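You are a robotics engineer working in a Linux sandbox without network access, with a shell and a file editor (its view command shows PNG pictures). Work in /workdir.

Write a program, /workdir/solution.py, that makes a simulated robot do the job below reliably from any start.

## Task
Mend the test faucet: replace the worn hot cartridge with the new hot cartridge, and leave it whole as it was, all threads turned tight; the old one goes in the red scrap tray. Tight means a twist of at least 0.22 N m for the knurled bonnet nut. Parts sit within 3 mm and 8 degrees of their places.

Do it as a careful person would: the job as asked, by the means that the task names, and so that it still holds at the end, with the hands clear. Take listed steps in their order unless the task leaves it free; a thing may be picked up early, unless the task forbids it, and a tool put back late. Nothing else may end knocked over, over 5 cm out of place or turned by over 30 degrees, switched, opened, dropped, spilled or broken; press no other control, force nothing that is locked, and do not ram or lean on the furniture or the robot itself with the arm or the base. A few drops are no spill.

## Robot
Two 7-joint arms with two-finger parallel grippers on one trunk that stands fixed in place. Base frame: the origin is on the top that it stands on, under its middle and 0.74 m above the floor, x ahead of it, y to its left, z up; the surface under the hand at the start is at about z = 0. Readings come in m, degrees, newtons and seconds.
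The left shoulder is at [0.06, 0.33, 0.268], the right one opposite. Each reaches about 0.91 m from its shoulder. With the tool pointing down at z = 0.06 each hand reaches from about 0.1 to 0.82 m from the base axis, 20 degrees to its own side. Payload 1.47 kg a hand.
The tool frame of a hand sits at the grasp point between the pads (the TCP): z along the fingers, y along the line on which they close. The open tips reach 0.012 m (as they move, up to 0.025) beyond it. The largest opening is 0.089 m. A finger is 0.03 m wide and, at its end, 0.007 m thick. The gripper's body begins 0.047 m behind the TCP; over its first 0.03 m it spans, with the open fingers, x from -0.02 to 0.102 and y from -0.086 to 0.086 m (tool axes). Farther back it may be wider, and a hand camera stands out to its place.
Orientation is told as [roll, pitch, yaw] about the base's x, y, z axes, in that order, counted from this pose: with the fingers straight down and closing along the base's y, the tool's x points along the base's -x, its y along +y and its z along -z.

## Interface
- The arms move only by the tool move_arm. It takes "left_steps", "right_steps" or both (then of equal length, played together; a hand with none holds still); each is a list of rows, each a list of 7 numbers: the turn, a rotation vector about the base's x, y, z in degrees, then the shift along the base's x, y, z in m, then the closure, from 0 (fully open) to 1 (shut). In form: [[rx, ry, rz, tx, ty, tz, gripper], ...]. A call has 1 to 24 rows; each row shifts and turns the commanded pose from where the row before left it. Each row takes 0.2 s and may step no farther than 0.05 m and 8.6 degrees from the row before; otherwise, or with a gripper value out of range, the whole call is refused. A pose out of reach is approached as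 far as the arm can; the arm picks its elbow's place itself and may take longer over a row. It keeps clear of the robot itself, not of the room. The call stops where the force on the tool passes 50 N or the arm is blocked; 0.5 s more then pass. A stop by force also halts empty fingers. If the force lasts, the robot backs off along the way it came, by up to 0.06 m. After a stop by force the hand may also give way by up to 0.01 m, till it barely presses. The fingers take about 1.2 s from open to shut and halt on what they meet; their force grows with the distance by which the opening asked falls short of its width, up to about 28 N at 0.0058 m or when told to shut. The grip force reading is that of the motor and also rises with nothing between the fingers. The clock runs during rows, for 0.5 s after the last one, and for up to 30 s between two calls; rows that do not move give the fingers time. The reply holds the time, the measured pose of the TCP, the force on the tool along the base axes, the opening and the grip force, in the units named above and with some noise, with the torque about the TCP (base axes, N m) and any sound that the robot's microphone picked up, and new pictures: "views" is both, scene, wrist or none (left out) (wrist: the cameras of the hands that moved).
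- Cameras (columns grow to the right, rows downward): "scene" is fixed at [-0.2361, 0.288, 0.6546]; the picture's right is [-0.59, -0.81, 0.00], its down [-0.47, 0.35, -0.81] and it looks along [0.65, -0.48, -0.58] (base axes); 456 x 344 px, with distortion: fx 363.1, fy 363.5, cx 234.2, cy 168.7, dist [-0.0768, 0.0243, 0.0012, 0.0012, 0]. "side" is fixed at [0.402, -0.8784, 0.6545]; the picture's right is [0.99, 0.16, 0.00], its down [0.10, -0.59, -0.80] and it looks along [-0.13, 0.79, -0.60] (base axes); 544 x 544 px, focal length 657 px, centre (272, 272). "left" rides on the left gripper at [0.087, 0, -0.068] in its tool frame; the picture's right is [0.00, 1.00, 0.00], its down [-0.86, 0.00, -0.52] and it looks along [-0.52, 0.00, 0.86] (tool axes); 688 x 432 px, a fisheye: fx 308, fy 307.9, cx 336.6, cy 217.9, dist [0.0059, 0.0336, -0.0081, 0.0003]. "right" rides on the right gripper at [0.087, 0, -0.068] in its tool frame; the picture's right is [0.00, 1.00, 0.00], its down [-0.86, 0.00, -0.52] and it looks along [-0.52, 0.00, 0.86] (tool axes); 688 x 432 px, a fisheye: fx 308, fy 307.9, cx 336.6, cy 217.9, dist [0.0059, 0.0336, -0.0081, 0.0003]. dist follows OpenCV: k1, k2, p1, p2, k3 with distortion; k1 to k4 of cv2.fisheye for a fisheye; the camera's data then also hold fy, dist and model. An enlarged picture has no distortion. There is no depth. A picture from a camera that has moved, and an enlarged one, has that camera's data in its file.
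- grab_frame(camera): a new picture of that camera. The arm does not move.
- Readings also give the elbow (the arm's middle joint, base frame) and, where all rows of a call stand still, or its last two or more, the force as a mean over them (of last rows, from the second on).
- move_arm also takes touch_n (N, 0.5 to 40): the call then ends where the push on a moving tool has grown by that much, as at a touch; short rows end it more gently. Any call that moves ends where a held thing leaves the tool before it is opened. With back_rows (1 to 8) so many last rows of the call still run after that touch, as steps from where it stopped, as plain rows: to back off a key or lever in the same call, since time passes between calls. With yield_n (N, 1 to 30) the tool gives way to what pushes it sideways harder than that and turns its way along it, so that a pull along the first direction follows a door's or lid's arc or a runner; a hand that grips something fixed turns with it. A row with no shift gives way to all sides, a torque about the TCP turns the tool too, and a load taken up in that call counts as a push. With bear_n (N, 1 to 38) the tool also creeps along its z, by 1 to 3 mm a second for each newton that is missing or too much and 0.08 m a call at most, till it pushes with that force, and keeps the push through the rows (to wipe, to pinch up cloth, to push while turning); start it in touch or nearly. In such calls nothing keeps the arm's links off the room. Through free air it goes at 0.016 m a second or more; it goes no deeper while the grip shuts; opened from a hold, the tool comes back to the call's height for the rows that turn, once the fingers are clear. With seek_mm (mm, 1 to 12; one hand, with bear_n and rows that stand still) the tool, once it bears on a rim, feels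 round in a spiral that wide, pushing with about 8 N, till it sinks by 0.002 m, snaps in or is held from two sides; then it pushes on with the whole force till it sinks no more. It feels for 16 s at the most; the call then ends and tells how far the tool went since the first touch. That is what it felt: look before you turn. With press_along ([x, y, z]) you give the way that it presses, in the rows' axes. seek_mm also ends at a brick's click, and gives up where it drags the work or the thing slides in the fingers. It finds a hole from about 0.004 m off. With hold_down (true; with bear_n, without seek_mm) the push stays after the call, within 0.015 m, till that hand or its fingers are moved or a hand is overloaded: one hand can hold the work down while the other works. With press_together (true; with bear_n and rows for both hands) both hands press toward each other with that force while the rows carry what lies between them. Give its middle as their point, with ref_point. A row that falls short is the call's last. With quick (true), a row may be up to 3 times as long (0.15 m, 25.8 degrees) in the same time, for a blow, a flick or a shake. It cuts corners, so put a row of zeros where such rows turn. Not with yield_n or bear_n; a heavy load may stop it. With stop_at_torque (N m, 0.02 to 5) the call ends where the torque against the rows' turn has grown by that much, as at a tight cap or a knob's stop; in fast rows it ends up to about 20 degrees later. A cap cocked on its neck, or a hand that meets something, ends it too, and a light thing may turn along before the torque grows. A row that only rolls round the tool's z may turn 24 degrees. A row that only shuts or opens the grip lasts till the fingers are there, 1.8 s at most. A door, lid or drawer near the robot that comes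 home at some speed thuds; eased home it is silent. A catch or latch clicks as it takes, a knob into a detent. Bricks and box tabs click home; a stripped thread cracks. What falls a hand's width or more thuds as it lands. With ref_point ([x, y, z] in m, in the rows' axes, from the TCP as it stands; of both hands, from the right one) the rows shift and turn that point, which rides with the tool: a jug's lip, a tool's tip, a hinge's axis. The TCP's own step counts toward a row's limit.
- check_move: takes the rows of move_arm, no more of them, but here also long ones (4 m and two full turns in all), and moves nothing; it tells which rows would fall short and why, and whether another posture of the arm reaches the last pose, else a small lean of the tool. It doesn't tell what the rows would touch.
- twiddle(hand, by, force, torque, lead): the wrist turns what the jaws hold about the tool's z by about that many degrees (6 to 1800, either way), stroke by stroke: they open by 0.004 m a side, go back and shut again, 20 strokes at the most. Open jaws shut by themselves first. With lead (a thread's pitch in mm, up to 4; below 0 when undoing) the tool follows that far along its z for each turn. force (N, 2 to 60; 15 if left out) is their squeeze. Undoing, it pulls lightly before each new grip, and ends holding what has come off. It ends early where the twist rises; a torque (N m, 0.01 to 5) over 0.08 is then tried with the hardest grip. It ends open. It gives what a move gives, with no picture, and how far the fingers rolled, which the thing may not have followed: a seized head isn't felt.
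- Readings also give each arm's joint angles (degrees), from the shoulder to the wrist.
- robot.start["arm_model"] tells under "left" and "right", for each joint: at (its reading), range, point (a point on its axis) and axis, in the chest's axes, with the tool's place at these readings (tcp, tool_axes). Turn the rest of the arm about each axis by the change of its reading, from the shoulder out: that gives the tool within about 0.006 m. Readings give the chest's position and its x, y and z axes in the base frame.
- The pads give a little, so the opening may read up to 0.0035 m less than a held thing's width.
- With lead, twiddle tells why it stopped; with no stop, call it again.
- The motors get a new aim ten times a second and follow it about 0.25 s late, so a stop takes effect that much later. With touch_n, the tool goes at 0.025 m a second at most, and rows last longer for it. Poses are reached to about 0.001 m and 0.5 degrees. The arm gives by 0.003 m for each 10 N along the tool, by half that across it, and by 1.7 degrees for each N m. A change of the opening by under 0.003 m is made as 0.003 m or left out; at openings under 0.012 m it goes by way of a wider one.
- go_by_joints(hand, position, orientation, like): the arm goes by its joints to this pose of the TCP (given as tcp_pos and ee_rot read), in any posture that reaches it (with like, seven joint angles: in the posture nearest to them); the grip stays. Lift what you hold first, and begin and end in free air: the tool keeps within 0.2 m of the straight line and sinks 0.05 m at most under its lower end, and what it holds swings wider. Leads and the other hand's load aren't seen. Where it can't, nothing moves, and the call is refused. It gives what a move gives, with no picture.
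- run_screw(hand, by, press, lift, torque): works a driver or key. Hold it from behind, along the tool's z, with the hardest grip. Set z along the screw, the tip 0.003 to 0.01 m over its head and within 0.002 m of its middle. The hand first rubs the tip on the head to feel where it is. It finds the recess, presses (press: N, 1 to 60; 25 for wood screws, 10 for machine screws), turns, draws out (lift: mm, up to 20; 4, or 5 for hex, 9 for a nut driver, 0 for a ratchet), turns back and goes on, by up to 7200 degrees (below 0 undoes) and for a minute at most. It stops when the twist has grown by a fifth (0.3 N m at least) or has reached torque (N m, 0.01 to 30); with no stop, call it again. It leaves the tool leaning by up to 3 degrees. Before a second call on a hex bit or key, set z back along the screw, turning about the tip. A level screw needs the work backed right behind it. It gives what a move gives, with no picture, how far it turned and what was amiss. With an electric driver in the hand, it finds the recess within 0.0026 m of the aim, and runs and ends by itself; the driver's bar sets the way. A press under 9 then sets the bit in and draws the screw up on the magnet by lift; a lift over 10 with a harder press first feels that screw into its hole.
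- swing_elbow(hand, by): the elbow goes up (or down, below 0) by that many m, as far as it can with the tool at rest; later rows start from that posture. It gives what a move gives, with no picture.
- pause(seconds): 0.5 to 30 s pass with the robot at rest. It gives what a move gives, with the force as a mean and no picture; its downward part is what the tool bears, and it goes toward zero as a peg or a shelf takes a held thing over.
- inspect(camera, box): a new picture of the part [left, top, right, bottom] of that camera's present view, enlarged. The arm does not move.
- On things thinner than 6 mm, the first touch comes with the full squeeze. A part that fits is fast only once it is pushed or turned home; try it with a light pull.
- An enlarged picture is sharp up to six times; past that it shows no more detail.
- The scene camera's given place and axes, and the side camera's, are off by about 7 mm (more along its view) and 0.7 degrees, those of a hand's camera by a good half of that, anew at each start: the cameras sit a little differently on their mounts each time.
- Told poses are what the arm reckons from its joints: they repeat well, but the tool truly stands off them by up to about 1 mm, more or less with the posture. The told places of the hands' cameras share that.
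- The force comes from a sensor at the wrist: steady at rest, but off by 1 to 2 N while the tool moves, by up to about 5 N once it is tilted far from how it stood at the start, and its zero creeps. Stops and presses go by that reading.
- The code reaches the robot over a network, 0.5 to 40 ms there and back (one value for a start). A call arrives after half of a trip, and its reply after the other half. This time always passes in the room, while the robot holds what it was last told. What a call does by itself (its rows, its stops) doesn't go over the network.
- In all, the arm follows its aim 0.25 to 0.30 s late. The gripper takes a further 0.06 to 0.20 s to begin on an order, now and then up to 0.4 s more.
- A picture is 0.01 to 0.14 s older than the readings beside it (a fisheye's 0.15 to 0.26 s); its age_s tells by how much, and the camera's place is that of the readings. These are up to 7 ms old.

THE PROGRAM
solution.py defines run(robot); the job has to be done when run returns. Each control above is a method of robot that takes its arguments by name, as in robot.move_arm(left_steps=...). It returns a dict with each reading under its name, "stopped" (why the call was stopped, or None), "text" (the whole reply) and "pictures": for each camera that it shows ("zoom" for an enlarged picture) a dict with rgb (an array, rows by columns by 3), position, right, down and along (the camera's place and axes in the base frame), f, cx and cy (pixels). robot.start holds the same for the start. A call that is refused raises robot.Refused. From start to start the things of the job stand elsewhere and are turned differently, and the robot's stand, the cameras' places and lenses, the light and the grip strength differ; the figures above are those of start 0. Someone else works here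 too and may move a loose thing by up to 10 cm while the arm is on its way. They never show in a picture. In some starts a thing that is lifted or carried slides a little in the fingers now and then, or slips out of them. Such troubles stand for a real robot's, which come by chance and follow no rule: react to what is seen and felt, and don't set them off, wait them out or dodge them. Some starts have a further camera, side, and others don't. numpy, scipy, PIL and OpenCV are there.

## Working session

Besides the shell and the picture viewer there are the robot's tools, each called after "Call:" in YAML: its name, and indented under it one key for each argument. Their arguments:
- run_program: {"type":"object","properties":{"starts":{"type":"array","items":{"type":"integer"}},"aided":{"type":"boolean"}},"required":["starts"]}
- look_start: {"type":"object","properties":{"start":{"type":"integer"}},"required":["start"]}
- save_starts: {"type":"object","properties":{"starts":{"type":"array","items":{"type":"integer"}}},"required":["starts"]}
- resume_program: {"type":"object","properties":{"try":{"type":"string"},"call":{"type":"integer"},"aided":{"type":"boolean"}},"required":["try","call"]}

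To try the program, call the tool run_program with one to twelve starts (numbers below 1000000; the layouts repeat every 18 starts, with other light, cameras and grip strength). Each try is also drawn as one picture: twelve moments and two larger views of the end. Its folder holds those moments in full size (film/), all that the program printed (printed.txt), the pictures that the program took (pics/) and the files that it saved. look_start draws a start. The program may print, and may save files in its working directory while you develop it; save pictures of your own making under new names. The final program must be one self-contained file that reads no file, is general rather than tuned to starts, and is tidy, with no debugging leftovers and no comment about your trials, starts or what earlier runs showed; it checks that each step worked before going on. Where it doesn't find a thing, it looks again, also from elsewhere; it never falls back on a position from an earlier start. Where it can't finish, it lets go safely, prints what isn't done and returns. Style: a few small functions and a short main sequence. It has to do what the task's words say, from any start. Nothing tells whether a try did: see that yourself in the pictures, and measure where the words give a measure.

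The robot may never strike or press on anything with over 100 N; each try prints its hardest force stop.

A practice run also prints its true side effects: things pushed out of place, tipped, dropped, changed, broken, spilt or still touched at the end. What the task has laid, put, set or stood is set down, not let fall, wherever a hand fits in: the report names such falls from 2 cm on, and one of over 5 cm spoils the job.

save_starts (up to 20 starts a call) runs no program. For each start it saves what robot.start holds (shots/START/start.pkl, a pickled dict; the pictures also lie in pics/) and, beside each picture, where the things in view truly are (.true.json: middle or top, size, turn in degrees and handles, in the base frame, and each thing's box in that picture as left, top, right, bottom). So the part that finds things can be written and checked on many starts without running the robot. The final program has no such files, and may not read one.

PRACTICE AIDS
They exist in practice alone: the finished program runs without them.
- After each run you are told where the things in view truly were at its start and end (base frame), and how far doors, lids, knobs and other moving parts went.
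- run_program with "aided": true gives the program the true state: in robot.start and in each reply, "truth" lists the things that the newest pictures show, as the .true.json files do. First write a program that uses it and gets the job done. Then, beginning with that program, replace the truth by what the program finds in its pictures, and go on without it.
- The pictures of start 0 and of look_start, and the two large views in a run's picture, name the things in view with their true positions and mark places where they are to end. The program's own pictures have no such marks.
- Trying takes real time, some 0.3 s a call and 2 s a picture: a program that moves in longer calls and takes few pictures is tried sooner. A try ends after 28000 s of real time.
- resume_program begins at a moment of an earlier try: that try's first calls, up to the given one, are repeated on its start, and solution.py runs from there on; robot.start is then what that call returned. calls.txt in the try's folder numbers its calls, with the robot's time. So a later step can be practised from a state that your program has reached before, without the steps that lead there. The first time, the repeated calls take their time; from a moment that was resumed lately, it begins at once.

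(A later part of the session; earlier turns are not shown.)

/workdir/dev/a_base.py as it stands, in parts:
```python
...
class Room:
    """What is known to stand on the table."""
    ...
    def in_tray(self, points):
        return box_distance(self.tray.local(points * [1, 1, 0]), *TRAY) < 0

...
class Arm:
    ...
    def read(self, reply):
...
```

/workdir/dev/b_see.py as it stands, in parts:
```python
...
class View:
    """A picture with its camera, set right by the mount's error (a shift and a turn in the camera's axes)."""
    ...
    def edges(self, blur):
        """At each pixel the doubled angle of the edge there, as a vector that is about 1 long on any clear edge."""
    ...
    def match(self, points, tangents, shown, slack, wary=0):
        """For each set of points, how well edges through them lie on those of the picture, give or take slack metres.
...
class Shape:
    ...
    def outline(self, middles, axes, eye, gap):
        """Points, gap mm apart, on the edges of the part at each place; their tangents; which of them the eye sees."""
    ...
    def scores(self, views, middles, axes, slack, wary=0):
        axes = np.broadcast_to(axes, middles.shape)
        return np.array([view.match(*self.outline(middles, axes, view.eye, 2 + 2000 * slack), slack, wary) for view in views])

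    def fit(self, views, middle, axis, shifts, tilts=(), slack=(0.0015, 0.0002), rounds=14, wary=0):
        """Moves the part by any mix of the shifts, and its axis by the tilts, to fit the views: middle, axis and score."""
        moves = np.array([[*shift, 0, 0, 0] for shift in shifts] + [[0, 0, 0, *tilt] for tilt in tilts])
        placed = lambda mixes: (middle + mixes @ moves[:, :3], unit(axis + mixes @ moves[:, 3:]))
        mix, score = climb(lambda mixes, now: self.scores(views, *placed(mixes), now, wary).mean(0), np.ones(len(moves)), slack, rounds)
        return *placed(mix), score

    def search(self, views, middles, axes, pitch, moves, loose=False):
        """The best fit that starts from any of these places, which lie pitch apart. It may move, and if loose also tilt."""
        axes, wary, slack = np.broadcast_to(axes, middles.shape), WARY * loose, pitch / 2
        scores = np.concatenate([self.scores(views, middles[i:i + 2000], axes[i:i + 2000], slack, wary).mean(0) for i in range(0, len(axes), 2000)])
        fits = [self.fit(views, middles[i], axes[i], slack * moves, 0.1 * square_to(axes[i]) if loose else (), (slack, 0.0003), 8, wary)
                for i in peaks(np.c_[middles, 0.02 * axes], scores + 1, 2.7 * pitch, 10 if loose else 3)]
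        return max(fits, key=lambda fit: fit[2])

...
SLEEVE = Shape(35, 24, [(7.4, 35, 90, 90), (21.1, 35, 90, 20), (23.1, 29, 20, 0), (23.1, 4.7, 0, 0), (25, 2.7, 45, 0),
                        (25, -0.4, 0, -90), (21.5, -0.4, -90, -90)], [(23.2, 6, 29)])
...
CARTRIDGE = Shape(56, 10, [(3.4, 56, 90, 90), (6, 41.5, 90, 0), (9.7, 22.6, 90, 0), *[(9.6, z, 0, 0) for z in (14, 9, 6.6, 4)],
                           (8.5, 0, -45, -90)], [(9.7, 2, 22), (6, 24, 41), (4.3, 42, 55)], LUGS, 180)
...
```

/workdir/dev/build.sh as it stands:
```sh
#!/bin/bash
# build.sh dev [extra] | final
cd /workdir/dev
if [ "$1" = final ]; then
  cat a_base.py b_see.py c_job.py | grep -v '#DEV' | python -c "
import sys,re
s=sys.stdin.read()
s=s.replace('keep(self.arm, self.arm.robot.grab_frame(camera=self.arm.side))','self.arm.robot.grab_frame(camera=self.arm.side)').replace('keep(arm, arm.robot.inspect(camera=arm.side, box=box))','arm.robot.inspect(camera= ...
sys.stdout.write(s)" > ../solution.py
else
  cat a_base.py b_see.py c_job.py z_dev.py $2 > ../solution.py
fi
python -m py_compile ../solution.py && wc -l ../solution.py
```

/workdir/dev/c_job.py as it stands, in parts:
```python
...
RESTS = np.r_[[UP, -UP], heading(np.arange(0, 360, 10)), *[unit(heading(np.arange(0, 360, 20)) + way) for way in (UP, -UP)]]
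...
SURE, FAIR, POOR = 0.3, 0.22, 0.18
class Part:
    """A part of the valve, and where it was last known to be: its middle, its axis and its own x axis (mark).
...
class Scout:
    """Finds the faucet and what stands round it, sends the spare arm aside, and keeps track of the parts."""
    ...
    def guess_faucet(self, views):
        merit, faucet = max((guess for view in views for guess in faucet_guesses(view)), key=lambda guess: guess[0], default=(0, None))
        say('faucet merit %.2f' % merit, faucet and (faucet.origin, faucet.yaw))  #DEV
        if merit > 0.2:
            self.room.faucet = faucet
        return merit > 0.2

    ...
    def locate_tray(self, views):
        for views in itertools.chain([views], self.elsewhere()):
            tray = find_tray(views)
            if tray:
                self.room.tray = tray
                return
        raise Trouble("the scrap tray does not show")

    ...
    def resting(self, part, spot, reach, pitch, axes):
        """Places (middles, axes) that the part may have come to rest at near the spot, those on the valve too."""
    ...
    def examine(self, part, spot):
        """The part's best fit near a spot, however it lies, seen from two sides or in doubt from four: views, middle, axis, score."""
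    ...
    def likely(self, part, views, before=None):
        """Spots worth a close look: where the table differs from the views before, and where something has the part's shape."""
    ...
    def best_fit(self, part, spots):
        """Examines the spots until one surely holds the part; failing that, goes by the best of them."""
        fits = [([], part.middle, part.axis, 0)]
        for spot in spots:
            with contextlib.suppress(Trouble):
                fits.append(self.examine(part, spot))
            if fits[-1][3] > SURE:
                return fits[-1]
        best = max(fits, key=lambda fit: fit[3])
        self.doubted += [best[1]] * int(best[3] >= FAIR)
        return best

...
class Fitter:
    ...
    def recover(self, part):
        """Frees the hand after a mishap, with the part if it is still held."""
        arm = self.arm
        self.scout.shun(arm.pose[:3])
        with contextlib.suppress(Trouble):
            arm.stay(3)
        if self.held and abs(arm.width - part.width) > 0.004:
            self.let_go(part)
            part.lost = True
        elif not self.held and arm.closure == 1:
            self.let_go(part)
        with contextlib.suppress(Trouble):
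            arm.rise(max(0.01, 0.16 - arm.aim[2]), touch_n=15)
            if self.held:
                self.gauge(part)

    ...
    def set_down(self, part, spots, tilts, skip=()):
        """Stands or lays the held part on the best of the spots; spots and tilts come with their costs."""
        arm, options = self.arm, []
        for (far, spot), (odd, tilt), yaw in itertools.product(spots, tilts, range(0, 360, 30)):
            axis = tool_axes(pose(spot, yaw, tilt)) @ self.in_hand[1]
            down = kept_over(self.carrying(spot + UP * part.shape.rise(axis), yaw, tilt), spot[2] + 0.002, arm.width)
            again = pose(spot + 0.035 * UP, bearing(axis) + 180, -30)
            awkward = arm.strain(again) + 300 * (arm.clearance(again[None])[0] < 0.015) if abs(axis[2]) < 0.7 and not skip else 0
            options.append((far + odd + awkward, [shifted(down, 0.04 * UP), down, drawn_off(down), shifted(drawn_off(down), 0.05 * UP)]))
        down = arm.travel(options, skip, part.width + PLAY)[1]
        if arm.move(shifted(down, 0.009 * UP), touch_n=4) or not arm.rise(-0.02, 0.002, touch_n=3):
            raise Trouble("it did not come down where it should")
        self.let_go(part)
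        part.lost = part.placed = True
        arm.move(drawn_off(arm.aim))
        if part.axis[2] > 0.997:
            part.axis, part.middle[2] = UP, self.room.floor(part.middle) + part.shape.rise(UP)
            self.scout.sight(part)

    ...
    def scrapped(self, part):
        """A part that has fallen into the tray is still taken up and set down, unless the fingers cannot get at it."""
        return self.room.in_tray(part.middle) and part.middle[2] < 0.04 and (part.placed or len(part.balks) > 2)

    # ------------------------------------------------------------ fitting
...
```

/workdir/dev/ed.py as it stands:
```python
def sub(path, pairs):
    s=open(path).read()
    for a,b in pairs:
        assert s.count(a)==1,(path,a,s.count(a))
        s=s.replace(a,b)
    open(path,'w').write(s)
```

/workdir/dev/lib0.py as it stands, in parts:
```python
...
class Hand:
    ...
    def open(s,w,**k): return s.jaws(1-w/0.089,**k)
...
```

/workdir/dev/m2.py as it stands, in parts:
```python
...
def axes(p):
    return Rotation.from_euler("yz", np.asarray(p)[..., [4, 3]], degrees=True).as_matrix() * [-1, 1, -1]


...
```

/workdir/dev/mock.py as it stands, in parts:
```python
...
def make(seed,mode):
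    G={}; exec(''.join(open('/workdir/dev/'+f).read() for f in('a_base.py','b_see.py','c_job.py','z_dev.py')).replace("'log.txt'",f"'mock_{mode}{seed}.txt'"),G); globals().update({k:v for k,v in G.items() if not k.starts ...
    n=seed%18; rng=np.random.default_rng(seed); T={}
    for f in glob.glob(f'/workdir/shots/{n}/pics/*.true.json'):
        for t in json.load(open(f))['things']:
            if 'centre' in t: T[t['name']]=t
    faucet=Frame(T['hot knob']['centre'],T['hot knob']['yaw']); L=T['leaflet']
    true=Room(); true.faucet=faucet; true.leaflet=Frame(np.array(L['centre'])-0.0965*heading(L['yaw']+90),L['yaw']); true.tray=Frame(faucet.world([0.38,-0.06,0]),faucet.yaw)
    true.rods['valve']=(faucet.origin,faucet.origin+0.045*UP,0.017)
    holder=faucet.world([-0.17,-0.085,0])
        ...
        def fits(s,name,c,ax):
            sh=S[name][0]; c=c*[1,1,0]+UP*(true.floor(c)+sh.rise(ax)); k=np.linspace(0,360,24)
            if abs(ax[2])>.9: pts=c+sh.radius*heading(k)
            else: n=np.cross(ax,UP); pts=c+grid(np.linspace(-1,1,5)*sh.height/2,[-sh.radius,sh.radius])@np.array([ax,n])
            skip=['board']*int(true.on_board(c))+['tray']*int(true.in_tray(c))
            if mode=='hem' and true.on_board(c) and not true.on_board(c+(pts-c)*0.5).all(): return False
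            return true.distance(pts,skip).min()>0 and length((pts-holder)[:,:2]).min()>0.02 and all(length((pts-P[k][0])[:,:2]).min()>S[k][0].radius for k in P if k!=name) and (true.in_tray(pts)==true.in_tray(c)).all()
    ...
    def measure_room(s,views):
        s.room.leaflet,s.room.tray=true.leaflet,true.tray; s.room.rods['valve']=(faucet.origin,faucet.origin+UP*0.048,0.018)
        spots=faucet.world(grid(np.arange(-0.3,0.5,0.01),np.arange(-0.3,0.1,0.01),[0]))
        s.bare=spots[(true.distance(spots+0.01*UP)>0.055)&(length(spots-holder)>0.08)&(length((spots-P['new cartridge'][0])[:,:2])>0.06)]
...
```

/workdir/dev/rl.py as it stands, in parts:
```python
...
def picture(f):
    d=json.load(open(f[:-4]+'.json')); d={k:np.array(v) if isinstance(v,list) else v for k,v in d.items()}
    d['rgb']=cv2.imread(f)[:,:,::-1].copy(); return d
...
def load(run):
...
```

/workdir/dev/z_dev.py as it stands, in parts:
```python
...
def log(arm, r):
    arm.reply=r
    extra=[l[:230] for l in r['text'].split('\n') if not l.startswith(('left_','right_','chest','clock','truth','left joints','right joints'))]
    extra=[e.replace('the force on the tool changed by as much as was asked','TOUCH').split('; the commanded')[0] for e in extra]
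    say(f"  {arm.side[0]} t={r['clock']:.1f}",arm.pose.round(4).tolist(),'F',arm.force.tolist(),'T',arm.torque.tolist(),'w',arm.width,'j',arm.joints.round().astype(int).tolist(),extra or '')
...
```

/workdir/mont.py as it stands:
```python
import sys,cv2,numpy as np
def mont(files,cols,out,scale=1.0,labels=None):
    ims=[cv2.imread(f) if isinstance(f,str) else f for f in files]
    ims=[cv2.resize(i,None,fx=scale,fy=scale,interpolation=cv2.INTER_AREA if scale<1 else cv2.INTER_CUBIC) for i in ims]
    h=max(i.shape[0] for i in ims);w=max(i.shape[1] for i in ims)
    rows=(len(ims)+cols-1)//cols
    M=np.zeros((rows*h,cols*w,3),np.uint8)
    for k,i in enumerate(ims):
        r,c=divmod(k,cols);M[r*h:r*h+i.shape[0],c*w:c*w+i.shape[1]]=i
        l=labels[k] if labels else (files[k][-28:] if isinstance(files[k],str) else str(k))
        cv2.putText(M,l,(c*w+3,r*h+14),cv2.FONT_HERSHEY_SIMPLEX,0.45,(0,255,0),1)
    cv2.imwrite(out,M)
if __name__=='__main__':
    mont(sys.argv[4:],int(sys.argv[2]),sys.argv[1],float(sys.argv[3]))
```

```bash
cd /workdir; ls runs/021_start63; for s in 54 56 59 63; do echo "== $s"; tail -c 600 runs/021_start$s/printed.txt; tail -n 4 runs/021_start$s/calls.txt | cut -c1-200; tail -n 6 runs/021_start$s/log.txt | cut -c1-220; done
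```

```text
calls.txt
film
film.png
log.txt
pics
printed.txt
solution.py
== 54
With the knob: test drop.
With the trim sleeve: it did not come down where it should.
With the bonnet nut: test drop.
362 485.4 s inspect
363 489.9 s swing_elbow
364 490.0 s check_move
365 495.6 s move_arm
  r t=485.4 [0.1404, -0.0104, 0.1244, -219.6, -20.2] F [0.2, 0.1, -0.2] T [0.0, 0.05, 0.03] w 0.0887 j [93, -24, -28, 160, 14, 37, 95] 
PIC 63 ['zoom']
   scores [0.24 0.29 0.19 0.2 ]
TRY bonnet nut score 0.22 [-160.9  -81.2    2.9] axis [-0.12 -0.04 -0.99] mark was -36 None
  r t=489.9 [0.1403, -0.0103, 0.1244, -219.6, -20.2] F [0.3, 0.0, -0.3] T [0.02, 0.08, 0.04] w 0.0887 j [76, -22, -9, 159, 26, 39, 87] ['right hand out of reach, approached as far as the arm can: row 1']
   route 25 top 0.20 plan 5.3s [0.471, -0.262, 0.13, -220.0, 0.0] no. 1 [51.0, -3.0, -41.0, 137.0, -3.0, 45.0, 51.0]
== 56
With the worn cartridge: test drop.
With the worn cartridge: the fingers met something on their way down.
With the worn cartridge: the fingers met something on their way down.
With the worn cartridge: the fingers met something on their way down.
With the trim sleeve: test drop.
With the knob: test drop.
With the knob: stopped in row 16 (left hand): the held thing left the tool; the commanded pose is now the measured one.
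794 1039.8 s move_arm
795 1039.8 s inspect
796 1042.7 s swing_elbow
797 1045.3 s check_move
  l t=1039.8 [0.187, -0.2046, 0.1234, -219.934, -19.9001] F [0.3, -0.4, 0.2] T [0.07, 0.04, 0.02] w 0.0884 j [44, 41, 38, 84, -12, 78, 43] 
PIC 115 ['zoom']
   scores [0.04 0.01]
TRY knob score 0.02 [482.2  86.4  25.3] axis [-0.24  0.97 -0.02] mark was -46 err [412.3 917.2 742.3] yaw -94.0 tilt 90
  l t=1042.7 [0.187, -0.2046, 0.1239, -219.934, -19.9001] F [0.5, -0.6, 0.1] T [0.09, 0.05, 0.01] w 0.0884 j [63, 35, 12, 85, 4, 77, 33] ['left hand out of reach, approached as far as the arm can: row 1']
   no way {'ranked': 60} [   0.1864   -0.2034    0.1234 -220.      -20.    ] [63.4 35.2 11.8 84.8  4.3 77.2 32.6]
== 59
With the trim sleeve: test drop.
With the bonnet nut: test drop.
With the worn cartridge: test drop.
With the bonnet nut: test drop.
With the trim sleeve: test drop.
With the knob: test drop.
670 919.3 s move_arm
671 920.3 s move_arm
672 920.3 s inspect
673 922.4 s check_move
   route 6 top 0.12 plan 0.5s [0.313, -0.428, 0.123, -240.0, -20.0] no. 1 [-10.0, -17.0, -19.0, 150.0, 6.0, 62.0, 29.0]
  r t=919.3 [0.3135, -0.427, 0.124, -240.1, -20.1] F [1.2, 0.7, -0.3] T [-0.07, 0.18, 0.07] w 0.0884 j [-11, -17, -18, 150, 6, 63, 29] 
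  r t=920.3 [0.3134, -0.4271, 0.1239, -240.3, -20.1] F [1.1, 0.8, -0.3] T [-0.08, 0.17, 0.08] w 0.0884 j [-11, -17, -18, 150, 6, 63, 29] 
PIC 95 ['zoom']
   scores [0.09 0.27]
TRY knob score 0.18 [262.   36.7  57.1] axis [0.01 0.72 0.69] mark was -89 err [ 2929.9 -1732.5   774.1] yaw 136.0 tilt 90
== 63
With the trim sleeve: test drop.
With the bonnet nut: test drop.
With the new cartridge: test drop.
216 301.9 s check_move
217 304.2 s move_arm
218 305.2 s move_arm
219 305.2 s grab_frame
PIC 24 ['left']
   route 10 top 0.33 plan 0.2s [0.454, 0.218, 0.33, -80.872, 0.0] no. 1 [12.0, -14.0, 3.0, 114.0, 1.0, 79.0, 114.0]
  l t=304.2 [0.4531, 0.2189, 0.3294, -80.6, 0.0] F [-0.2, 0.0, 0.1] T [0.01, -0.03, 0.0] w 0.0888 j [11, -13, 4, 114, 1, 80, 114] 
  l t=305.2 [0.4532, 0.2189, 0.3294, -80.8, 0.0] F [0.1, 0.1, 0.2] T [0.0, 0.01, 0.0] w 0.0888 j [11, -13, 4, 114, 1, 80, 114] 
PIC 25 ['left']
changed [([0.074, -0.03, 0.03], 0.68), ([-0.064, -0.072, 0.0], 0.65), ([-0.03, 0.016, 0.03], 0.63), ([0.41, -0.064, 0.004], 0.53), ([0.038, -0.08, 0.0], 0.36), ([-0.112, 0.048, 0.0], 0.36), ([0.356, -0.05, 0.004], 0.35),
```

```bash
cd /workdir/dev; cat > t30.py <<'E'
import resource,tracemalloc
rss=lambda:resource.getrusage(0).ru_maxrss//1024
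print('py',rss())
from rl import *
import pickle
print('imports',rss())
S=pickle.load(open('/workdir/shots/9/start.pkl','rb'))
files=sorted(f for f in glob.glob('/workdir/runs/021_start63/pics/*.png') if '/000_' not in f)
W=[f for f in files if 'zoom' not in f]; Z=[f for f in files if 'zoom' in f]
def peak(name,f):
    tracemalloc.start(); t=time.time(); r=f(); print(name,'held %d peak %d MB'%tuple(np.array(tracemalloc.get_traced_memory())/1e6),'%.1fs'%(time.time()-t),'rss',rss()); tracemalloc.stop(); return r
V=peak('4 wide',lambda:[View(picture(f)) for f in W[:4]]); A=[View(picture(f)) for f in W[-4:]]
z=peak('zoom',lambda:View(picture(Z[0]))); print(z.tones.shape); peak('edges',lambda:z.edges(2) is None)
sc=Scout.__new__(Scout); sc.room=Room(); peak('guess',lambda:sc.guess_faucet(V)); peak('tray',lambda:sc.locate_tray(V)); sc.eye=type('E',(),{})()
peak('room',lambda:sc.measure_room(V))
p=Part('c',CARTRIDGE,.034,0,0,0); p.middle=np.zeros(3)
peak('likely',lambda:sc.likely(p,A,V)); k=Part('k',SLEEVE,.034,0,0,0); k.middle=np.zeros(3); peak('likely sleeve',lambda:sc.likely(k,A,V))
z2=View(picture(Z[1]))
peak('search',lambda:SLEEVE.search([z,z2],*sc.resting(k,np.array([.44,.31,0]),0.024,0.003,RESTS),0.003,np.eye(3),loose=True))
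E
python t30.py 2>&1 | cut -c1-150
```

```text
py 12
imports 93
4 wide held 17 peak 21 MB 0.1s rss 118
zoom held 7 peak 12 MB 0.0s rss 146
(688, 688, 3)
edges held 7 peak 28 MB 0.1s rss 167
faucet merit 0.64 (array([0.46 , 0.214, 0.   ]), np.float64(-134.19307054489764))
guess held 0 peak 35 MB 0.7s rss 189
tray held 0 peak 23 MB 0.1s rss 189
faucet merit 0.64 (array([0.46 , 0.214, 0.   ]), np.float64(-134.19307054489764))
cal 7 rms 0.70 [-7.3  2.4 -1.9] [ 0.06 -0.03 -0.05]
room [0.4525 0.21   0.    ] -134.29041637108566 leaflet [0.042 0.186 0.   ] tray [ 0.3789 -0.062   0.    ] bare 1575
room held 19 peak 42 MB 2.7s rss 201
changed [([-0.052, -0.17, 0.0], 1.32), ([-0.14, 0.012, 0.0], 1.3), ([0.372, -0.054, 0.004], 0.9), ([0.412, -0.06, 0.004], 0.87), ([0.022, -0.118, 0.0]
shaped [([0.018, -0.114, 0.0], 0.27), ([-0.158, -0.072, 0.0], 0.25), ([-0.138, 0.016, 0.0], 0.16), ([-0.048, -0.17, 0.0], 0.15)]
likely held 11 peak 564 MB 4.2s rss 754
changed [([-0.052, -0.17, 0.0], 1.32), ([-0.14, 0.012, 0.0], 1.3), ([0.372, -0.054, 0.004], 0.9), ([0.412, -0.06, 0.004], 0.87), ([0.022, -0.118, 0.0]
shaped [([-0.134, 0.002, 0.0], 0.21), ([0.028, -0.114, 0.0], 0.2), ([-0.144, -0.082, 0.0], 0.17), ([-0.052, -0.168, 0.0], 0.15)]
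likely sleeve held 0 peak 955 MB 6.0s rss 1165
search held 11 peak 64 MB 3.1s rss 1165
```

```bash
cd /workdir/dev; cat > ev.sh <<'E'
#!/bin/bash
# ev.sh RUN [from-pattern] : events, fits and troubles in short
grep -E "^(STEP|EVENT|TROUBLE|TRY|FIT|changed|   scores|   no way)" /workdir/runs/$1/log.txt | sed -E 's/ mark was -?[0-9]+//; s/ +/ /g; s/(bonnet|trim|new|worn) //' | awk '/^ scores/{s=$0; sub(/ scores/,"",s); next} /^TRY/{print $0 s; next} {print}' | cut -c1-${2:-150}
E
chmod +x ev.sh; ./ev.sh 021_start64 | head -40; grep -c "no way" ../runs/021_start64/log.txt; ./ev.sh 021_start64 | tail -5
```

```text
TRY cartridge score 0.51 [ 108.9 -240.2 28. ] axis [-0. -0. 1.] err [-0.4 -0.9 0. ] yaw -19.0 tilt 0 [0.51 0.52]
FIT cartridge score 0.51 [ 108.9 -240.2 28. ] axis [0. 0. 1.] err [-0.4 -0.9 0. ] yaw -19.0 tilt 0
STEP take off the knob
FIT knob score 0.63 [-0.4 0.9 92.3] axis [0. 0. 1.] err [1. 0.1 0.3] yaw -45.0 tilt 0
EVENT drop knob [-0.069 0.013 0.148] [-38. 0.]
TROUBLE knob test drop
TRY knob score 0.17 [-68.5 33.2 23.4] axis [ 0.65 -0.68 0.35] err [ 157.5 -179.9 7.4] yaw -51.0 tilt 0 [0.26 0.09]
TRY knob score 0.14 [-71. 28.3 26.6] axis [ 0.63 -0.58 0.52] err [ 152.3 -181.6 10.6] yaw -51.0 tilt 0 [0.06 0.17 0.15 0.13]
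changed [([-0.306, 0.046, 0.0], 1.14), ([-0.04, 0.024, 0.03], 0.52), ([-0.282, 0.078, 0.0], 0.49), ([-0.344, 0.032, 0.0], 0.29), ([-0.266, 0.04, 0.0],
TRY knob score 0.13 [-35.3 -10.7 50.3] axis [-0.8 0.6 0.03] err [ 150.1 -234.4 34.3] yaw -51.0 tilt 0 [0.08 0.18]
TRY knob score 0.28 [-34.4 44.5 52.9] axis [-0.69 -0.7 0.2 ] err [ 189.6 -195.9 36.9] yaw -51.0 tilt 0 [0.23 0.33]
TRY knob score 0.11 [-36.5 45.1 47.1] axis [ 0.68 0.72 -0.1 ] err [ 188.6 -194.1 31.1] yaw -51.0 tilt 0 [ 0.18 0.21 0.04 -0.03]
TRY knob score 0.17 [-66.6 36.5 51.6] axis [ 0.71 -0.7 0.11] err [ 161.1 -178.9 35.6] yaw -51.0 tilt 0 [0.09 0.26]
TRY knob score 0.08 [-65.7 26.5 19.8] axis [-0.75 0.66 -0.09] err [ 154.8 -186.6 3.8] yaw -51.0 tilt 0 [0.05 0.28 0.11 0.05]
TRY knob score 0.17 [-297.3 46.4 19.1] axis [-0.08 -1. 0.03] err [ 4.5 -9.3 3.1] yaw -51.0 tilt 0 [0.19 0.15]
TRY knob score 0.48 [-306.6 48.6 15.5] axis [0.01 0.01 1. ] err [-0.5 -1.2 -0.5] yaw -51.0 tilt 0 [0.47 0.29 0.48 0.52]
FIT knob score 0.48 [-306.6 48.6 15.5] axis [0. 0. 1.] err [-0.5 -1.2 -0.5] yaw -51.0 tilt 0
 no way {'ranked': 6, 'forearm': 0, 'check': 4, 'j[7]': 6} [ 0.1379 0.2347 0.2079 180. -20. ] [61.9 25.4 15.9 88.6 13.4 72. 72.3]
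 no way {'ranked': 6, 'j[5]': 4, 'j[7]': 24, 'forearm': 0, 'check': 4, 'j[6]': 6} [ 0.2477 -0.0078 0.3 180. 0. ] [ 49.8 -20. 8.4 124.8 3. 75. 57.3]
 no way {'ranked': 6, 'j[5]': 4, 'j[7]': 24, 'forearm': 0, 'check': 4, 'j[6]': 6} [ 0.2477 -0.0078 0.3 180. 0. ] [ 49.8 -19.9 8.5 124.7 3. 75. 57.4]
 no way {'ranked': 60, 'j[5]': 52, 'j[7]': 196, 'j[6]': 101, 'j[3]': 8, 'forearm': 0, 'check': 57} [ 0.2477 -0.0078 0.3 180. 0. ] [ 49.8 -19.9 8.5 124
TRY knob score 0.49 [-309.7 46.8 15.4] axis [-0. -0. 1.] err [ 0.1 -0.2 -0.6] yaw -52.0 tilt 0 [0.56 0.42]
FIT knob score 0.49 [-309.7 46.8 15.5] axis [0. 0. 1.] err [ 0.1 -0.2 -0.5] yaw -52.0 tilt 0
 no way {'ranked': 4, 'j[7]': 20, 'j[3]': 2, 'j[1 3]': 2, 'forearm': 0, 'check': 10, 'j[6]': 4} [ 0.0835 0.1886 0.1429 -240. -35. ] [106.2 5.4 -21. 13
 no way {'ranked': 4, 'j[5]': 5, 'j[7]': 24, 'j[3]': 1, 'j[1 3]': 1, 'forearm': 0, 'check': 8} [ 0.1535 0.1186 0.2129 -150. 0. ] [ 97.9 -1.3 -19.8 121
 no way {'ranked': 4, 'j[3]': 2, 'j[5]': 2, 'j[7]': 18, 'forearm': 0, 'check': 4, 'j[6]': 4} [ 0.2477 -0.0078 0.3 -150. 0. ] [ 89.7 -23.2 -25.1 125.7 
 no way {'ranked': 4, 'j[3]': 2, 'j[5]': 2, 'j[7]': 18, 'forearm': 0, 'check': 4, 'j[6]': 4} [ 0.2477 -0.0078 0.3 -150. 0. ] [ 89.7 -23.2 -25.1 125.7 
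 no way {'ranked': 60, 'j[6]': 77, 'j[7]': 239, 'j[3]': 23, 'j[5]': 34, 'j[3 6]': 6, 'forearm': 0, 'check': 52} [ 0.2477 -0.0078 0.3 -150. 0. ] [ 89.7
TRY knob score 0.37 [-310.1 45.7 15.4] axis [0. 0. 1.] err [-0.1 -0.8 -0.6] yaw -55.0 tilt 0 [0.41 0.33]
FIT knob score 0.37 [-310.1 45.7 15.5] axis [0. 0. 1.] err [-0.1 -0.8 -0.5] yaw -55.0 tilt 0
 no way {'ranked': 5, 'j[5]': 2, 'j[7]': 18, 'forearm': 0, 'check': 14, 'j[6]': 4} [ 0.1048 0.2095 0.1101 -220. -35. ] [ 88.4 16.9 -12.1 122.2 60.5 40
 no way {'ranked': 5, 'j[6]': 5, 'j[7]': 23, 'j[3]': 1, 'forearm': 0, 'check': 12} [ 0.1748 0.1395 0.1801 -220. 0. ] [ 92.9 5.5 -17.3 118.7 2.5 56. 11
 no way {'ranked': 5, 'j[3]': 4, 'j[7]': 15, 'forearm': 0, 'check': 4, 'j[6]': 2} [ 0.2477 -0.0078 0.3 -220. 0. ] [ 90.6 -23.2 -25.9 125.2 -9.8 76.2 1
 no way {'ranked': 5, 'j[3]': 4, 'j[7]': 15, 'forearm': 0, 'check': 4, 'j[6]': 2} [ 0.2477 -0.0078 0.3 -220. 0. ] [ 90.6 -23.2 -25.9 125.2 -9.8 76.2 1
 no way {'ranked': 60, 'j[3]': 31, 'j[7]': 200, 'j[3 6]': 3, 'j[6]': 73, 'forearm': 0, 'check': 52, 'j[5]': 27} [ 0.2477 -0.0078 0.3 -220. 0. ] [ 90.6
TRY knob score 0.35 [-310.4 44.7 15.6] axis [0.01 0.03 1. ] err [ 0.1 -1.2 -0.4] yaw -57.0 tilt 0 [0.37 0.33]
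FIT knob score 0.35 [-310.4 44.7 15.5] axis [0. 0. 1.] err [ 0.1 -1.2 -0.5] yaw -57.0 tilt 0
 no way {'ranked': 5, 'j[1 3]': 1, 'j[7]': 18, 'j[3]': 2, 'forearm': 0, 'check': 20, 'j[6]': 4} [ 0.1029 0.2092 0.1101 -220. -35. ] [ 98.6 17.6 -22.8 
 no way {'ranked': 5, 'j[6]': 6, 'j[7]': 23, 'forearm': 0, 'check': 20} [ 0.1729 0.1392 0.1801 -220. 0. ] [104.1 5.9 -28.5 118.9 3.8 55.9 113.6]
 no way {'ranked': 5, 'j[3]': 2, 'j[3 6]': 2, 'j[7]': 18, 'forearm': 0, 'check': 8, 'j[6]': 2} [ 0.2477 -0.0078 0.3 -220. 0. ] [ 90. -23.3 -25.4 125.4
42
TRY knob score 0.36 [-312.9 42.9 15.5] axis [0. 0.01 1. ] err [ 0. -1.7 -0.5] yaw -61.0 tilt 0 [0.4 0.33]
FIT knob score 0.36 [-312.9 42.9 15.5] axis [0. 0. 1.] err [ 0. -1.7 -0.5] yaw -61.0 tilt 0
 no way {'ranked': 5, 'j[5]': 3, 'j[7]': 17, 'forearm': 0, 'check': 16, 'j[6]': 9} [ 0.0989 0.2084 0.1101 -220. -35. ] [ 81. 16. -3.2 123.4 58.5 37.9 
 no way {'ranked': 5, 'j[6]': 7, 'j[7]': 24, 'forearm': 0, 'check': 18} [ 0.1689 0.1384 0.1801 -220. 0. ] [ 84.7 4.9 -8.1 119.3 1.2 55.5 116.3]
 no way {'ranked': 5, 'j[6]': 8, 'j[7]': 16, 'forearm': 0, 'check': 8} [ 0.2477 -0.0078 0.3 -220. 0. ] [ 79.8 -21.8 -17.1 125.8 -6. 75. 105.7]
```

```bash
cd /workdir/dev; for s in 54 55 56 57 58 59 60 61 62 63 64 66; do echo "== $s"; ./ev.sh 021_start$s 400 | awk '/^EVENT/{if(e)print e,"-> looks",n,"NOT FOUND"; e=$3" "$4" "$5" "$6" "$7; n=0} /^TRY/{n++} /^FIT/{if(e){print e,"-> looks",n,$0; e=""}} END{if(e)print e,"-> looks",n,"NOT FOUND"}' | sed -E 's/FIT [a-z]+ score//; s/yaw.*tilt/t/' | cut -c1-130; done
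```

```text
== 54
knob [-0.132 0.08 0.068] [-60. -> looks 1  0.52 [-124.5 88.2 15.5] axis [0. 0. 1.] err [ 0.3 1.2 -0.5] t 0
nut [ 0.093 -0.058 0.241] -> looks 23 NOT FOUND
== 55
knob [-0.13 0.08 0.087] [-30. -> looks 1  0.57 [-131.4 86.7 15.5] axis [0. 0. 1.] err [ 1.3 1. -0.5] t 0
sleeve [0.21 0.125 0.152] [-55. -> looks 2  0.37 [225.6 79.2 17.5] axis [0. 0. 1.] err [ 0.6 0.4 -0.5] t 0
nut [ 0.039 -0.019 0.241] -> looks 1  0.59 [ 39. -18.1 38.5] axis [0. 0. 1.] err [ 0.8 0.4 -0.5] t 0
nut [ 0.02 -0.011 0.24 -> looks 2  0.32 [ 55.9 -12. 38.5] axis [-0. -0. -1.] err [ 1.1 0.8 -0.5] t 180
knob [-0.112 0.074 0.148] [-32. -> looks 8  0.39 [-131.4 201.1 15.5] axis [-0. -0. -1.] err [ 1.1 0. -0.5] t 180
== 56
cartridge [ 0.328 -0.053 0.24 -> looks 1  0.39 [347.7 -43.1 14.8] axis [ 0.92 -0.39 -0.01] err [0. 0.8 0.8] t 90
sleeve [-0.072 -0.093 0.154] [-145. -> looks 1  0.47 [-71. -95.1 17.5] axis [0. 0. 1.] err [ 0.5 1. -0.5] t 0
knob [ 0.001 -0.047 0.148] -> looks 6  0.40 [ -5.9 -123. 15.5] axis [-0. -0. -1.] err [ 0.5 1.2 -0.5] t 180
== 57
knob [-0.191 0.019 0.126] [-60. -> looks 3  0.35 [-205.2 80.6 15.5] axis [-0. -0. -1.] err [ 1. -0.7 -0.5] t 180
nut [-0.069 -0.006 0.154] [-23. -> looks 3  0.55 [-81.1 -59.9 8.5] axis [0. 0. 1.] err [ 0.7 0.3 -0.5] t 0
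cartridge [ 0.048 -0.007 0.239] -> looks 13  0.45 [ -12.2 -144. 13.2] axis [-0.6 -0.8 0. ] err [ 0.4 0.1 -0.8] t 90
nut [ 0. -0. 0.146] -> looks 1  0.47 [ 0.5 0.3 54.9] axis [0. 0. 1.] err [ 0.8 -0.2 -0.1] t 0
sleeve [-0.025 -0.06 0.153] [-22. -> looks 7  0.44 [ -23.7 -248. 17.5] axis [0. 0. 1.] err [ 0.5 0.1 -0.5] t 0
knob [0.363 0.054 0.24 ] -> looks 2  0.42 [313.2 78.5 15.5] axis [-0. -0. -1.] err [-0.4 -0.1 -0.5] t 180
== 58
sleeve [-0.13 0.08 0.153] [-90. -> looks 1  0.51 [-149.1 92.9 17.5] axis [0. 0. 1.] err [-0. 0.7 -0.5] t 0
nut [-0.13 -0.001 0.067] [0. -> looks 1  0.57 [-131.3 0.1 8.5] axis [0. 0. 1.] err [-0.5 1.8 -0.5] t 0
cartridge [ 0.118 -0.017 0.241] -> looks 14  0.47 [ 59.4 -343.8 10.7] axis [-0.57 -0.82 0.01] err [0.2 0.3 0.7] t 90
sleeve [-0.043 0.027 0.154] [-57. -> looks 5  0.40 [-145.3 118.1 17.5] axis [-0. -0. -1.] err [-0.5 0.8 -0.5] t 180
== 59
sleeve [-0.119 0.088 0.072] [-90. -> looks 1  0.55 [-119.5 87.6 17.5] axis [0. 0. 1.] err [-1. 0.2 -0.5] t 0
nut [-0.036 -0.076 0.154] [-67. -> looks 1  0.63 [-37.6 -74.9 8.5] axis [0. 0. 1.] err [-1.1 0.5 -0.5] t 0
cartridge [ 0.353 -0.055 0.24 -> looks 1  0.44 [352.6 -56. 32. ] axis [0. 0. 1.] err [-0.4 -0.6 0. ] t 0
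nut [-0.036 -0.076 0.146] [-67. -> looks 1  0.65 [-22.1 -77.4 8.5] axis [0. 0. 1.] err [-0.6 0. -0.5] t 0
sleeve [-0. -0. 0.153] [-89. -> looks 1  0.46 [ 0.7 0.8 47.5] axis [0. 0. 1.] err [-1.2 0.6 -0.5] t 0
knob [-0.023 -0.001 0.148] [-90. -> looks 23 NOT FOUND
== 60
cartridge [-0.022 0.006 0.171] [-51. -> looks 8  0.45 [-113.4 22.5 11.4] axis [-0.35 0.94 -0.01] err [ 0.9 -0.9 1.4] t 90
nut [0.069 0.06 0.161] [-22. -> looks 1  0.57 [66.5 78.9 8.5] axis [-0. -0. -1.] err [ 0.2 -0.9 -0.5] t 180
knob [-0.026 -0.081 0.148] [-75. -> looks 1  0.57 [-19.5 -83.8 15.5] axis [0. 0. 1.] err [ 0.4 -0.5 -0.5] t 0
== 61
sleeve [-0.059 -0.121 0.132] [-90. -> looks 1  0.50 [ -60.1 -121.4 17.5] axis [0. 0. 1.] err [-1.3 0.7 -0.5] t 0
cartridge [ 0.071 -0.011 0.24 -> looks 7  0.45 [ 46.1 -130.2 10.8] axis [ 1. -0.05 -0.02] err [-0.6 0.4 0.8] t 90
cartridge [-0.059 -0.115 0.132] [-85. -> looks 26  0.23 [ -52.8 -117.3 21.6] axis [-0. -0. -1.] err [ -2.1 0.4 -41.4] t 0
== 62
knob [-0.12 0.091 0.128] [-60. -> looks 1  0.59 [-122.6 88.7 15.5] axis [0. 0. 1.] err [ 0.5 1.1 -0.5] t 0
sleeve [0.263 0.097 0.2 ] -> looks 27  0.25 [259.3 112.9 23.8] axis [-0.78 -0.63 0. ] err [ 0.5 -0.1 -0.2] t 90
nut [0.449 0.058 0.178] [-60. -> looks 1  0.44 [441.2 69.3 8.5] axis [0. 0. 1.] err [ 1.5 1.1 -0.5] t 0
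knob [-0.087 0.063 0.148] [-55. -> looks 8  0.39 [-99.1 -42.7 15.5] axis [-0. -0. -1.] err [-0.3 -0. -0.5] t 180
== 63
sleeve [-0.14 -0.001 0.093] [-120. -> looks 1  0.51 [-136.4 11.3 17.5] axis [0. 0. 1.] err [ 0.7 -0.2 -0.5] t 0
nut [-0.069 -0.172 0.111] [-90. -> looks 1  0.65 [ -61.1 -172.8 8.5] axis [0. 0. 1.] err [ 0.5 -1.6 -0.5] t 0
cartridge [ 0. -0.001 0.17 -> looks 1 NOT FOUND
== 64
knob [-0.069 0.013 0.148] [-38. -> looks 9  0.48 [-306.6 48.6 15.5] axis [0. 0. 1.] err [-0.5 -1.2 -0.5] t 0
== 66
knob [-0.058 0.036 0.147] [-39. -> looks 9  0.42 [-164.3 34.3 15.5] axis [-0. -0. -1.] err [-1.6 0.5 -0.5] t 180
sleeve [0.341 0.058 0.073] [-60. -> looks 1  0.55 [340. 58.8 17.5] axis [0. 0. 1.] err [ 0.6 1.6 -0.5] t 0
nut [ 0.059 -0.03 0.241] -> looks 5  0.49 [55.9 25.7 38.5] axis [0. 0. 1.] err [-0.4 1.2 -0.5] t 0
cartridge [ 0.377 -0.06 0.2 -> looks 2  0.33 [376.9 -59.1 32. ] axis [0. 0. 1.] err [-0.2 0.9 0. ] t 0
cartridge [ 0.088 -0.049 0.24 -> looks 6  0.51 [ 145.6 -135.4 28. ] axis [0. 0. 1.] err [-0.1 -0.3 0. ] t 0
knob [-0.087 0.048 0.146] [-75. -> looks 8  0.34 [-243.4 114.4 15.5] axis [-0. -0. -1.] err [-1.3 1. -0.5] t 180
```

```bash
cd /workdir/dev; ./ev.sh 021_start55 170 | tail -n 12; echo; ./ev.sh 021_start58 170 | tail -n 22; echo; ./ev.sh 021_start56 170 | sed -n '/scrap/,/fit the/p'
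```

```text
TRY knob score 0.12 [-5.3 13.6 51.2] axis [ 0.33 0.91 -0.23] err [ 68.9 -119.8 28.2] yaw 53.0 tilt 97 [0.13 0.2 0.12 0.06]
FIT knob score 0.29 [-138.4 50.5 22.9] axis [-0.86 0.49 -0.14] err [ 0.8 0.5 -0.1] yaw 53.0 tilt 97
FIT knob score 0.65 [-138.8 51.5 22.9] axis [-0.86 0.49 -0.14] err [ 1.2 1.4 -0.1] yaw 53.0 tilt 97
TRY knob score 0.35 [-144.8 16.3 25.1] axis [ 0.02 1. -0.01] err [1.1 1.7 2.1] yaw -1.0 tilt 90 [0.44 0.26]
TRY knob score 0.27 [-144. 15.4 22.7] axis [ 0.03 1. -0.01] err [ 1. 0.6 -0.3] yaw -1.0 tilt 90 [0.43 0.2 0.29 0.25]
changed [([-0.152, 0.016, 0.0], 1.42), ([-0.064, 0.122, 0.0], 0.72), ([-0.042, 0.024, 0.03], 0.56), ([0.41, -0.064, 0.004], 0.55), ([0.354, -0.048, 0.004], 0.43), ([-0.11
TRY knob score 0.34 [-143.8 15.7 23.2] axis [ 0.01 1. -0. ] err [1.3 0.6 0.2] yaw -1.0 tilt 90 [0.32 0.35]
FIT knob score 0.34 [-143.8 15.7 23.2] axis [ 0.01 1. -0. ] err [1.3 0.6 0.2] yaw -1.0 tilt 90
FIT knob score 0.61 [-143.8 16.2 23.2] axis [ 0.01 1. -0. ] err [1.7 1. 0.2] yaw -1.0 tilt 90
TRY knob score 0.55 [-167.1 88.1 15.4] axis [-0. -0.01 1. ] err [ 1. 0.3 -0.6] yaw 93.0 tilt 0 [0.54 0.57]
FIT knob score 0.55 [-167.1 88.1 15.5] axis [0. 0. 1.] err [ 1. 0.3 -0.5] yaw 93.0 tilt 0
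FIT knob score 0.65 [-167.2 87.4 15.5] axis [0. 0. 1.] err [ 0.5 -0.2 -0.5] yaw 93.0 tilt 0

TRY sleeve score 0.15 [ 346.9 -178.6 31.8] axis [ 0.44 -0.14 0.89] err [ 4.8 -2.8 8.8] yaw -2.0 tilt 90 [0.13 0.18]
TRY sleeve score 0.21 [ 341.6 -179.6 23.9] axis [-0.06 -1. 0.01] err [0.4 0.3 0.9] yaw -2.0 tilt 90 [0.24 0.19 0.2 0.22]
TRY sleeve score 0.16 [ 341.7 -177.3 27.5] axis [-0.05 -1. -0.03] err [2.1 1.8 4.5] yaw -2.0 tilt 90 [0.14 0.17]
TRY sleeve score 0.26 [ 340.9 -182. 21.1] axis [-0.02 -1. 0.06] err [-1.8 -0.9 -1.9] yaw -2.0 tilt 90 [0.19 0.34]
TRY sleeve score 0.29 [ 341.5 -179.6 24.1] axis [-0.05 -1. -0. ] err [0.3 0.3 1.1] yaw -2.0 tilt 90 [0.39 0.34 0.24 0.06]
TRY sleeve score 0.14 [ 334.3 -174.6 23.3] axis [0.07 0.94 0.32] err [-1.2 9. 0.3] yaw -2.0 tilt 90 [0.17 0.11]
TRY sleeve score 0.15 [ 334.3 -177.6 15. ] axis [ 0.04 -0.11 0.99] err [-3.4 6.9 -8. ] yaw -2.0 tilt 90 [0.14 0.16]
TRY sleeve score 0.15 [350.9 -39.4 22. ] axis [ 0.72 -0.68 0.16] err [106.6 92.2 -1. ] yaw -2.0 tilt 90 [0.14 0.16]
TRY sleeve score 0.08 [ 169.8 -293.4 30.4] axis [-0.53 -0.29 0.8 ] err [-201.3 42.3 7.4] yaw -2.0 tilt 90 [0.07 0.1 ]
TRY sleeve score 0.06 [ 165.4 -234.6 27. ] axis [ 0.29 0.42 -0.86] err [-162.6 86.8 4. ] yaw -2.0 tilt 90 [0.04 0.09]
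TRY sleeve score 0.18 [ 4.6 -120.1 15.2] axis [-0.08 0.38 0.92] err [-224.3 54.6 -32.8] yaw -45.0 tilt 0 [0.13 0.22]
TRY sleeve score 0.18 [ 5. -120.4 18.1] axis [-0.03 0.04 1. ] err [-224.3 54.2 -29.9] yaw -45.0 tilt 0 [0.16 0.13 0.22 0.21]
TRY sleeve score 0.12 [-10.7 2.6 59. ] axis [-0.83 0.17 -0.53] err [-147.9 151.8 11. ] yaw -45.0 tilt 0 [0.11 0.12]
TRY sleeve score 0.07 [-40.5 11.8 53.8] axis [-0.27 -0.6 -0.76] err [-162.3 179.5 5.8] yaw -45.0 tilt 0 [0.03 0.12]
TRY sleeve score 0.38 [ 339.7 -180.2 23.3] axis [-0.04 -1. 0.01] err [-1.3 1.2 0.3] yaw -2.0 tilt 90 [0.36 0.4 ]
FIT sleeve score 0.38 [ 339.7 -180.2 23.3] axis [-0.04 -1. 0.01] err [-1.3 1.2 0.3] yaw -2.0 tilt 90
FIT sleeve score 0.55 [ 339.9 -180.1 23.3] axis [-0.04 -1. 0.01] err [-1.1 1.1 0.3] yaw -2.0 tilt 90
TRY sleeve score 0.51 [-129.2 40.3 18.5] axis [-0. 0.01 1. ] err [0.6 1.6 0.5] yaw -120.0 tilt 0 [0.55 0.46]
FIT sleeve score 0.51 [-129.2 40.3 17.5] axis [0. 0. 1.] err [ 0.6 1.6 -0.5] yaw -120.0 tilt 0
FIT sleeve score 0.67 [-129.4 40.5 17.5] axis [0. 0. 1.] err [ 0.6 1.9 -0.5] yaw -120.0 tilt 0
 no way {'ranked': 19, 'forearm': 0, 'check': 102, 'j[7]': 88} [ 0.1496 0.1499 0.108 -29.8761 0. ] [ 65.8 12.9 14.2 122.5 -4.8 44.9 -66.8]
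FIT sleeve score 0.59 [-99.2 91. 17.5] axis [0. 0. 1.] err [ 0.6 0.9 -0.5] yaw -150.0 tilt 0

STEP scrap the cartridge
FIT cartridge score 0.40 [ 1.1 1.2 62.5] axis [0. 0. 1.] err [-0.2 0.9 0.5] yaw -134.0 tilt 0
EVENT drop cartridge [ 0.328 -0.053 0.24 ] [-148. -0.]
TROUBLE cartridge test drop
TRY cartridge score 0.39 [347.7 -43.1 14.8] axis [ 0.92 -0.39 -0.01] err [0. 0.8 0.8] yaw -113.0 tilt 90 [0.37 0.42]
FIT cartridge score 0.39 [347.7 -43.1 14.8] axis [ 0.92 -0.39 -0.01] err [0. 0.8 0.8] yaw -113.0 tilt 90
FIT cartridge score 0.48 [347.6 -42.4 14.8] axis [ 0.92 -0.39 -0.01] err [0.6 0.4 0.8] yaw -113.0 tilt 90
TROUBLE cartridge the fingers met something on their way down
TRY cartridge score 0.35 [348.1 -43.1 14.6] axis [ 0.92 -0.39 -0.02] err [-0.2 0.6 0.6] yaw -113.0 tilt 90 [0.39 0.3 ]
FIT cartridge score 0.35 [348.1 -43.1 14.6] axis [ 0.92 -0.39 -0.02] err [-0.2 0.6 0.6] yaw -113.0 tilt 90
FIT cartridge score 0.49 [348.2 -43. 14.6] axis [ 0.92 -0.39 -0.02] err [-0.2 0.4 0.6] yaw -113.0 tilt 90
TROUBLE cartridge the fingers met something on their way down
TRY cartridge score 0.33 [347.9 -43.2 14. ] axis [ 0.92 -0.39 -0.02] err [-0.2 0.8 -0. ] yaw -113.0 tilt 90 [0.37 0.28]
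TRY cartridge score 0.35 [347.9 -42.8 14.8] axis [ 0.92 -0.39 -0.01] err [0.1 0.5 0.8] yaw -113.0 tilt 90 [0.36 0.27 0.34 0.36]
FIT cartridge score 0.35 [347.9 -42.8 14.8] axis [ 0.92 -0.39 -0.01] err [0.1 0.5 0.8] yaw -113.0 tilt 90
FIT cartridge score 0.59 [348.1 -42.8 14.8] axis [ 0.92 -0.39 -0.01] err [0. 0.3 0.8] yaw -113.0 tilt 90
TROUBLE cartridge the fingers met something on their way down
TRY cartridge score 0.34 [348.1 -43. 15.2] axis [ 0.92 -0.39 0.01] err [-0.1 0.5 1.2] yaw -112.0 tilt 90 [0.39 0.28]
TRY cartridge score 0.39 [348. -42.9 15. ] axis [ 0.92 -0.39 -0.01] err [-0. 0.5 1. ] yaw -112.0 tilt 90 [0.36 0.28 0.41 0.42]
FIT cartridge score 0.39 [348. -42.9 15. ] axis [ 0.92 -0.39 -0.01] err [-0. 0.5 1. ] yaw -112.0 tilt 90
STEP fit the cartridge
```

```bash
cd /workdir/dev; python - <<'E'
from ed import sub
sub('b_see.py',[
('''        axes = np.broadcast_to(axes, middles.shape)
        return np.array([view.match(*self.outline(middles, axes, view.eye, 2 + 2000 * slack), slack, wary) for view in views])
''','''        """For each view, how well the part fits at each of these places."""
        lots = np.array_split(np.stack(np.broadcast_arrays(middles, axes)), len(middles) // 500 + 1, 1)
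        return np.hstack([[view.match(*self.outline(*lot, view.eye, 2 + 2000 * slack), slack, wary) for view in views] for lot in lots])
'''),
("        scores = np.concatenate([self.scores(views, middles[i:i + 2000], axes[i:i + 2000], slack, wary).mean(0) for i in range(0, len(axes), 2000)])\n",
 "        scores = self.scores(views, middles, axes, slack, wary).mean(0)\n"),
])
sub('c_job.py',[
('''        fits = [([], part.middle, part.axis, 0)]
        for spot in spots:
            with contextlib.suppress(Trouble):
                fits.append(self.examine(part, spot))
            if fits[-1][3] > SURE:
                return fits[-1]
        best = max(fits, key=lambda fit: fit[3])
''','''        best = [], part.middle, part.axis, 0
        for spot in spots:
            with contextlib.suppress(Trouble):
                best = max(best, self.examine(part, spot), key=lambda fit: fit[3])
            if best[3] > SURE:
                return best
'''),
('''        """A part that has fallen into the tray is still taken up and set down, unless the fingers cannot get at it."""
        return self.room.in_tray(part.middle) and part.middle[2] < 0.04 and (part.placed or len(part.balks) > 2)
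''','''        return self.room.in_tray(part.middle) and part.middle[2] < 0.04
'''),
("        part.lost = part.placed = True\n","        part.lost = True\n"),
])
import re
s=open('c_job.py').read().replace('.placed','.fitted'); open('c_job.py','w').write(s)
E
python t30.py 2>&1 | grep -E "held|shaped" | cut -c1-150
```

```text
4 wide held 17 peak 21 MB 0.0s rss 118
zoom held 7 peak 12 MB 0.0s rss 146
edges held 7 peak 28 MB 0.1s rss 167
guess held 0 peak 35 MB 0.8s rss 189
tray held 0 peak 23 MB 0.1s rss 189
room held 19 peak 42 MB 2.8s rss 202
shaped [([0.018, -0.114, 0.0], 0.27), ([-0.158, -0.072, 0.0], 0.24), ([-0.048, -0.17, 0.0], 0.16), ([-0.138, 0.016, 0.0], 0.15)]
likely held 19 peak 62 MB 3.2s rss 251
shaped [([-0.132, 0.018, 0.0], 0.22), ([0.028, -0.114, 0.0], 0.22), ([-0.148, -0.084, 0.0], 0.18), ([-0.052, -0.168, 0.0], 0.16)]
likely sleeve held 2 peak 62 MB 4.8s rss 273
search held 11 peak 41 MB 3.2s rss 273
```

```bash
cd /workdir/dev; ./build.sh final; grep -n -E "say\(|keep\(|WHY|truth|log\(self" ../solution.py; python -m pyflakes ../solution.py 2>&1 | head
```

```text
1201 ../solution.py
python3.13: No module named pyflakes
```

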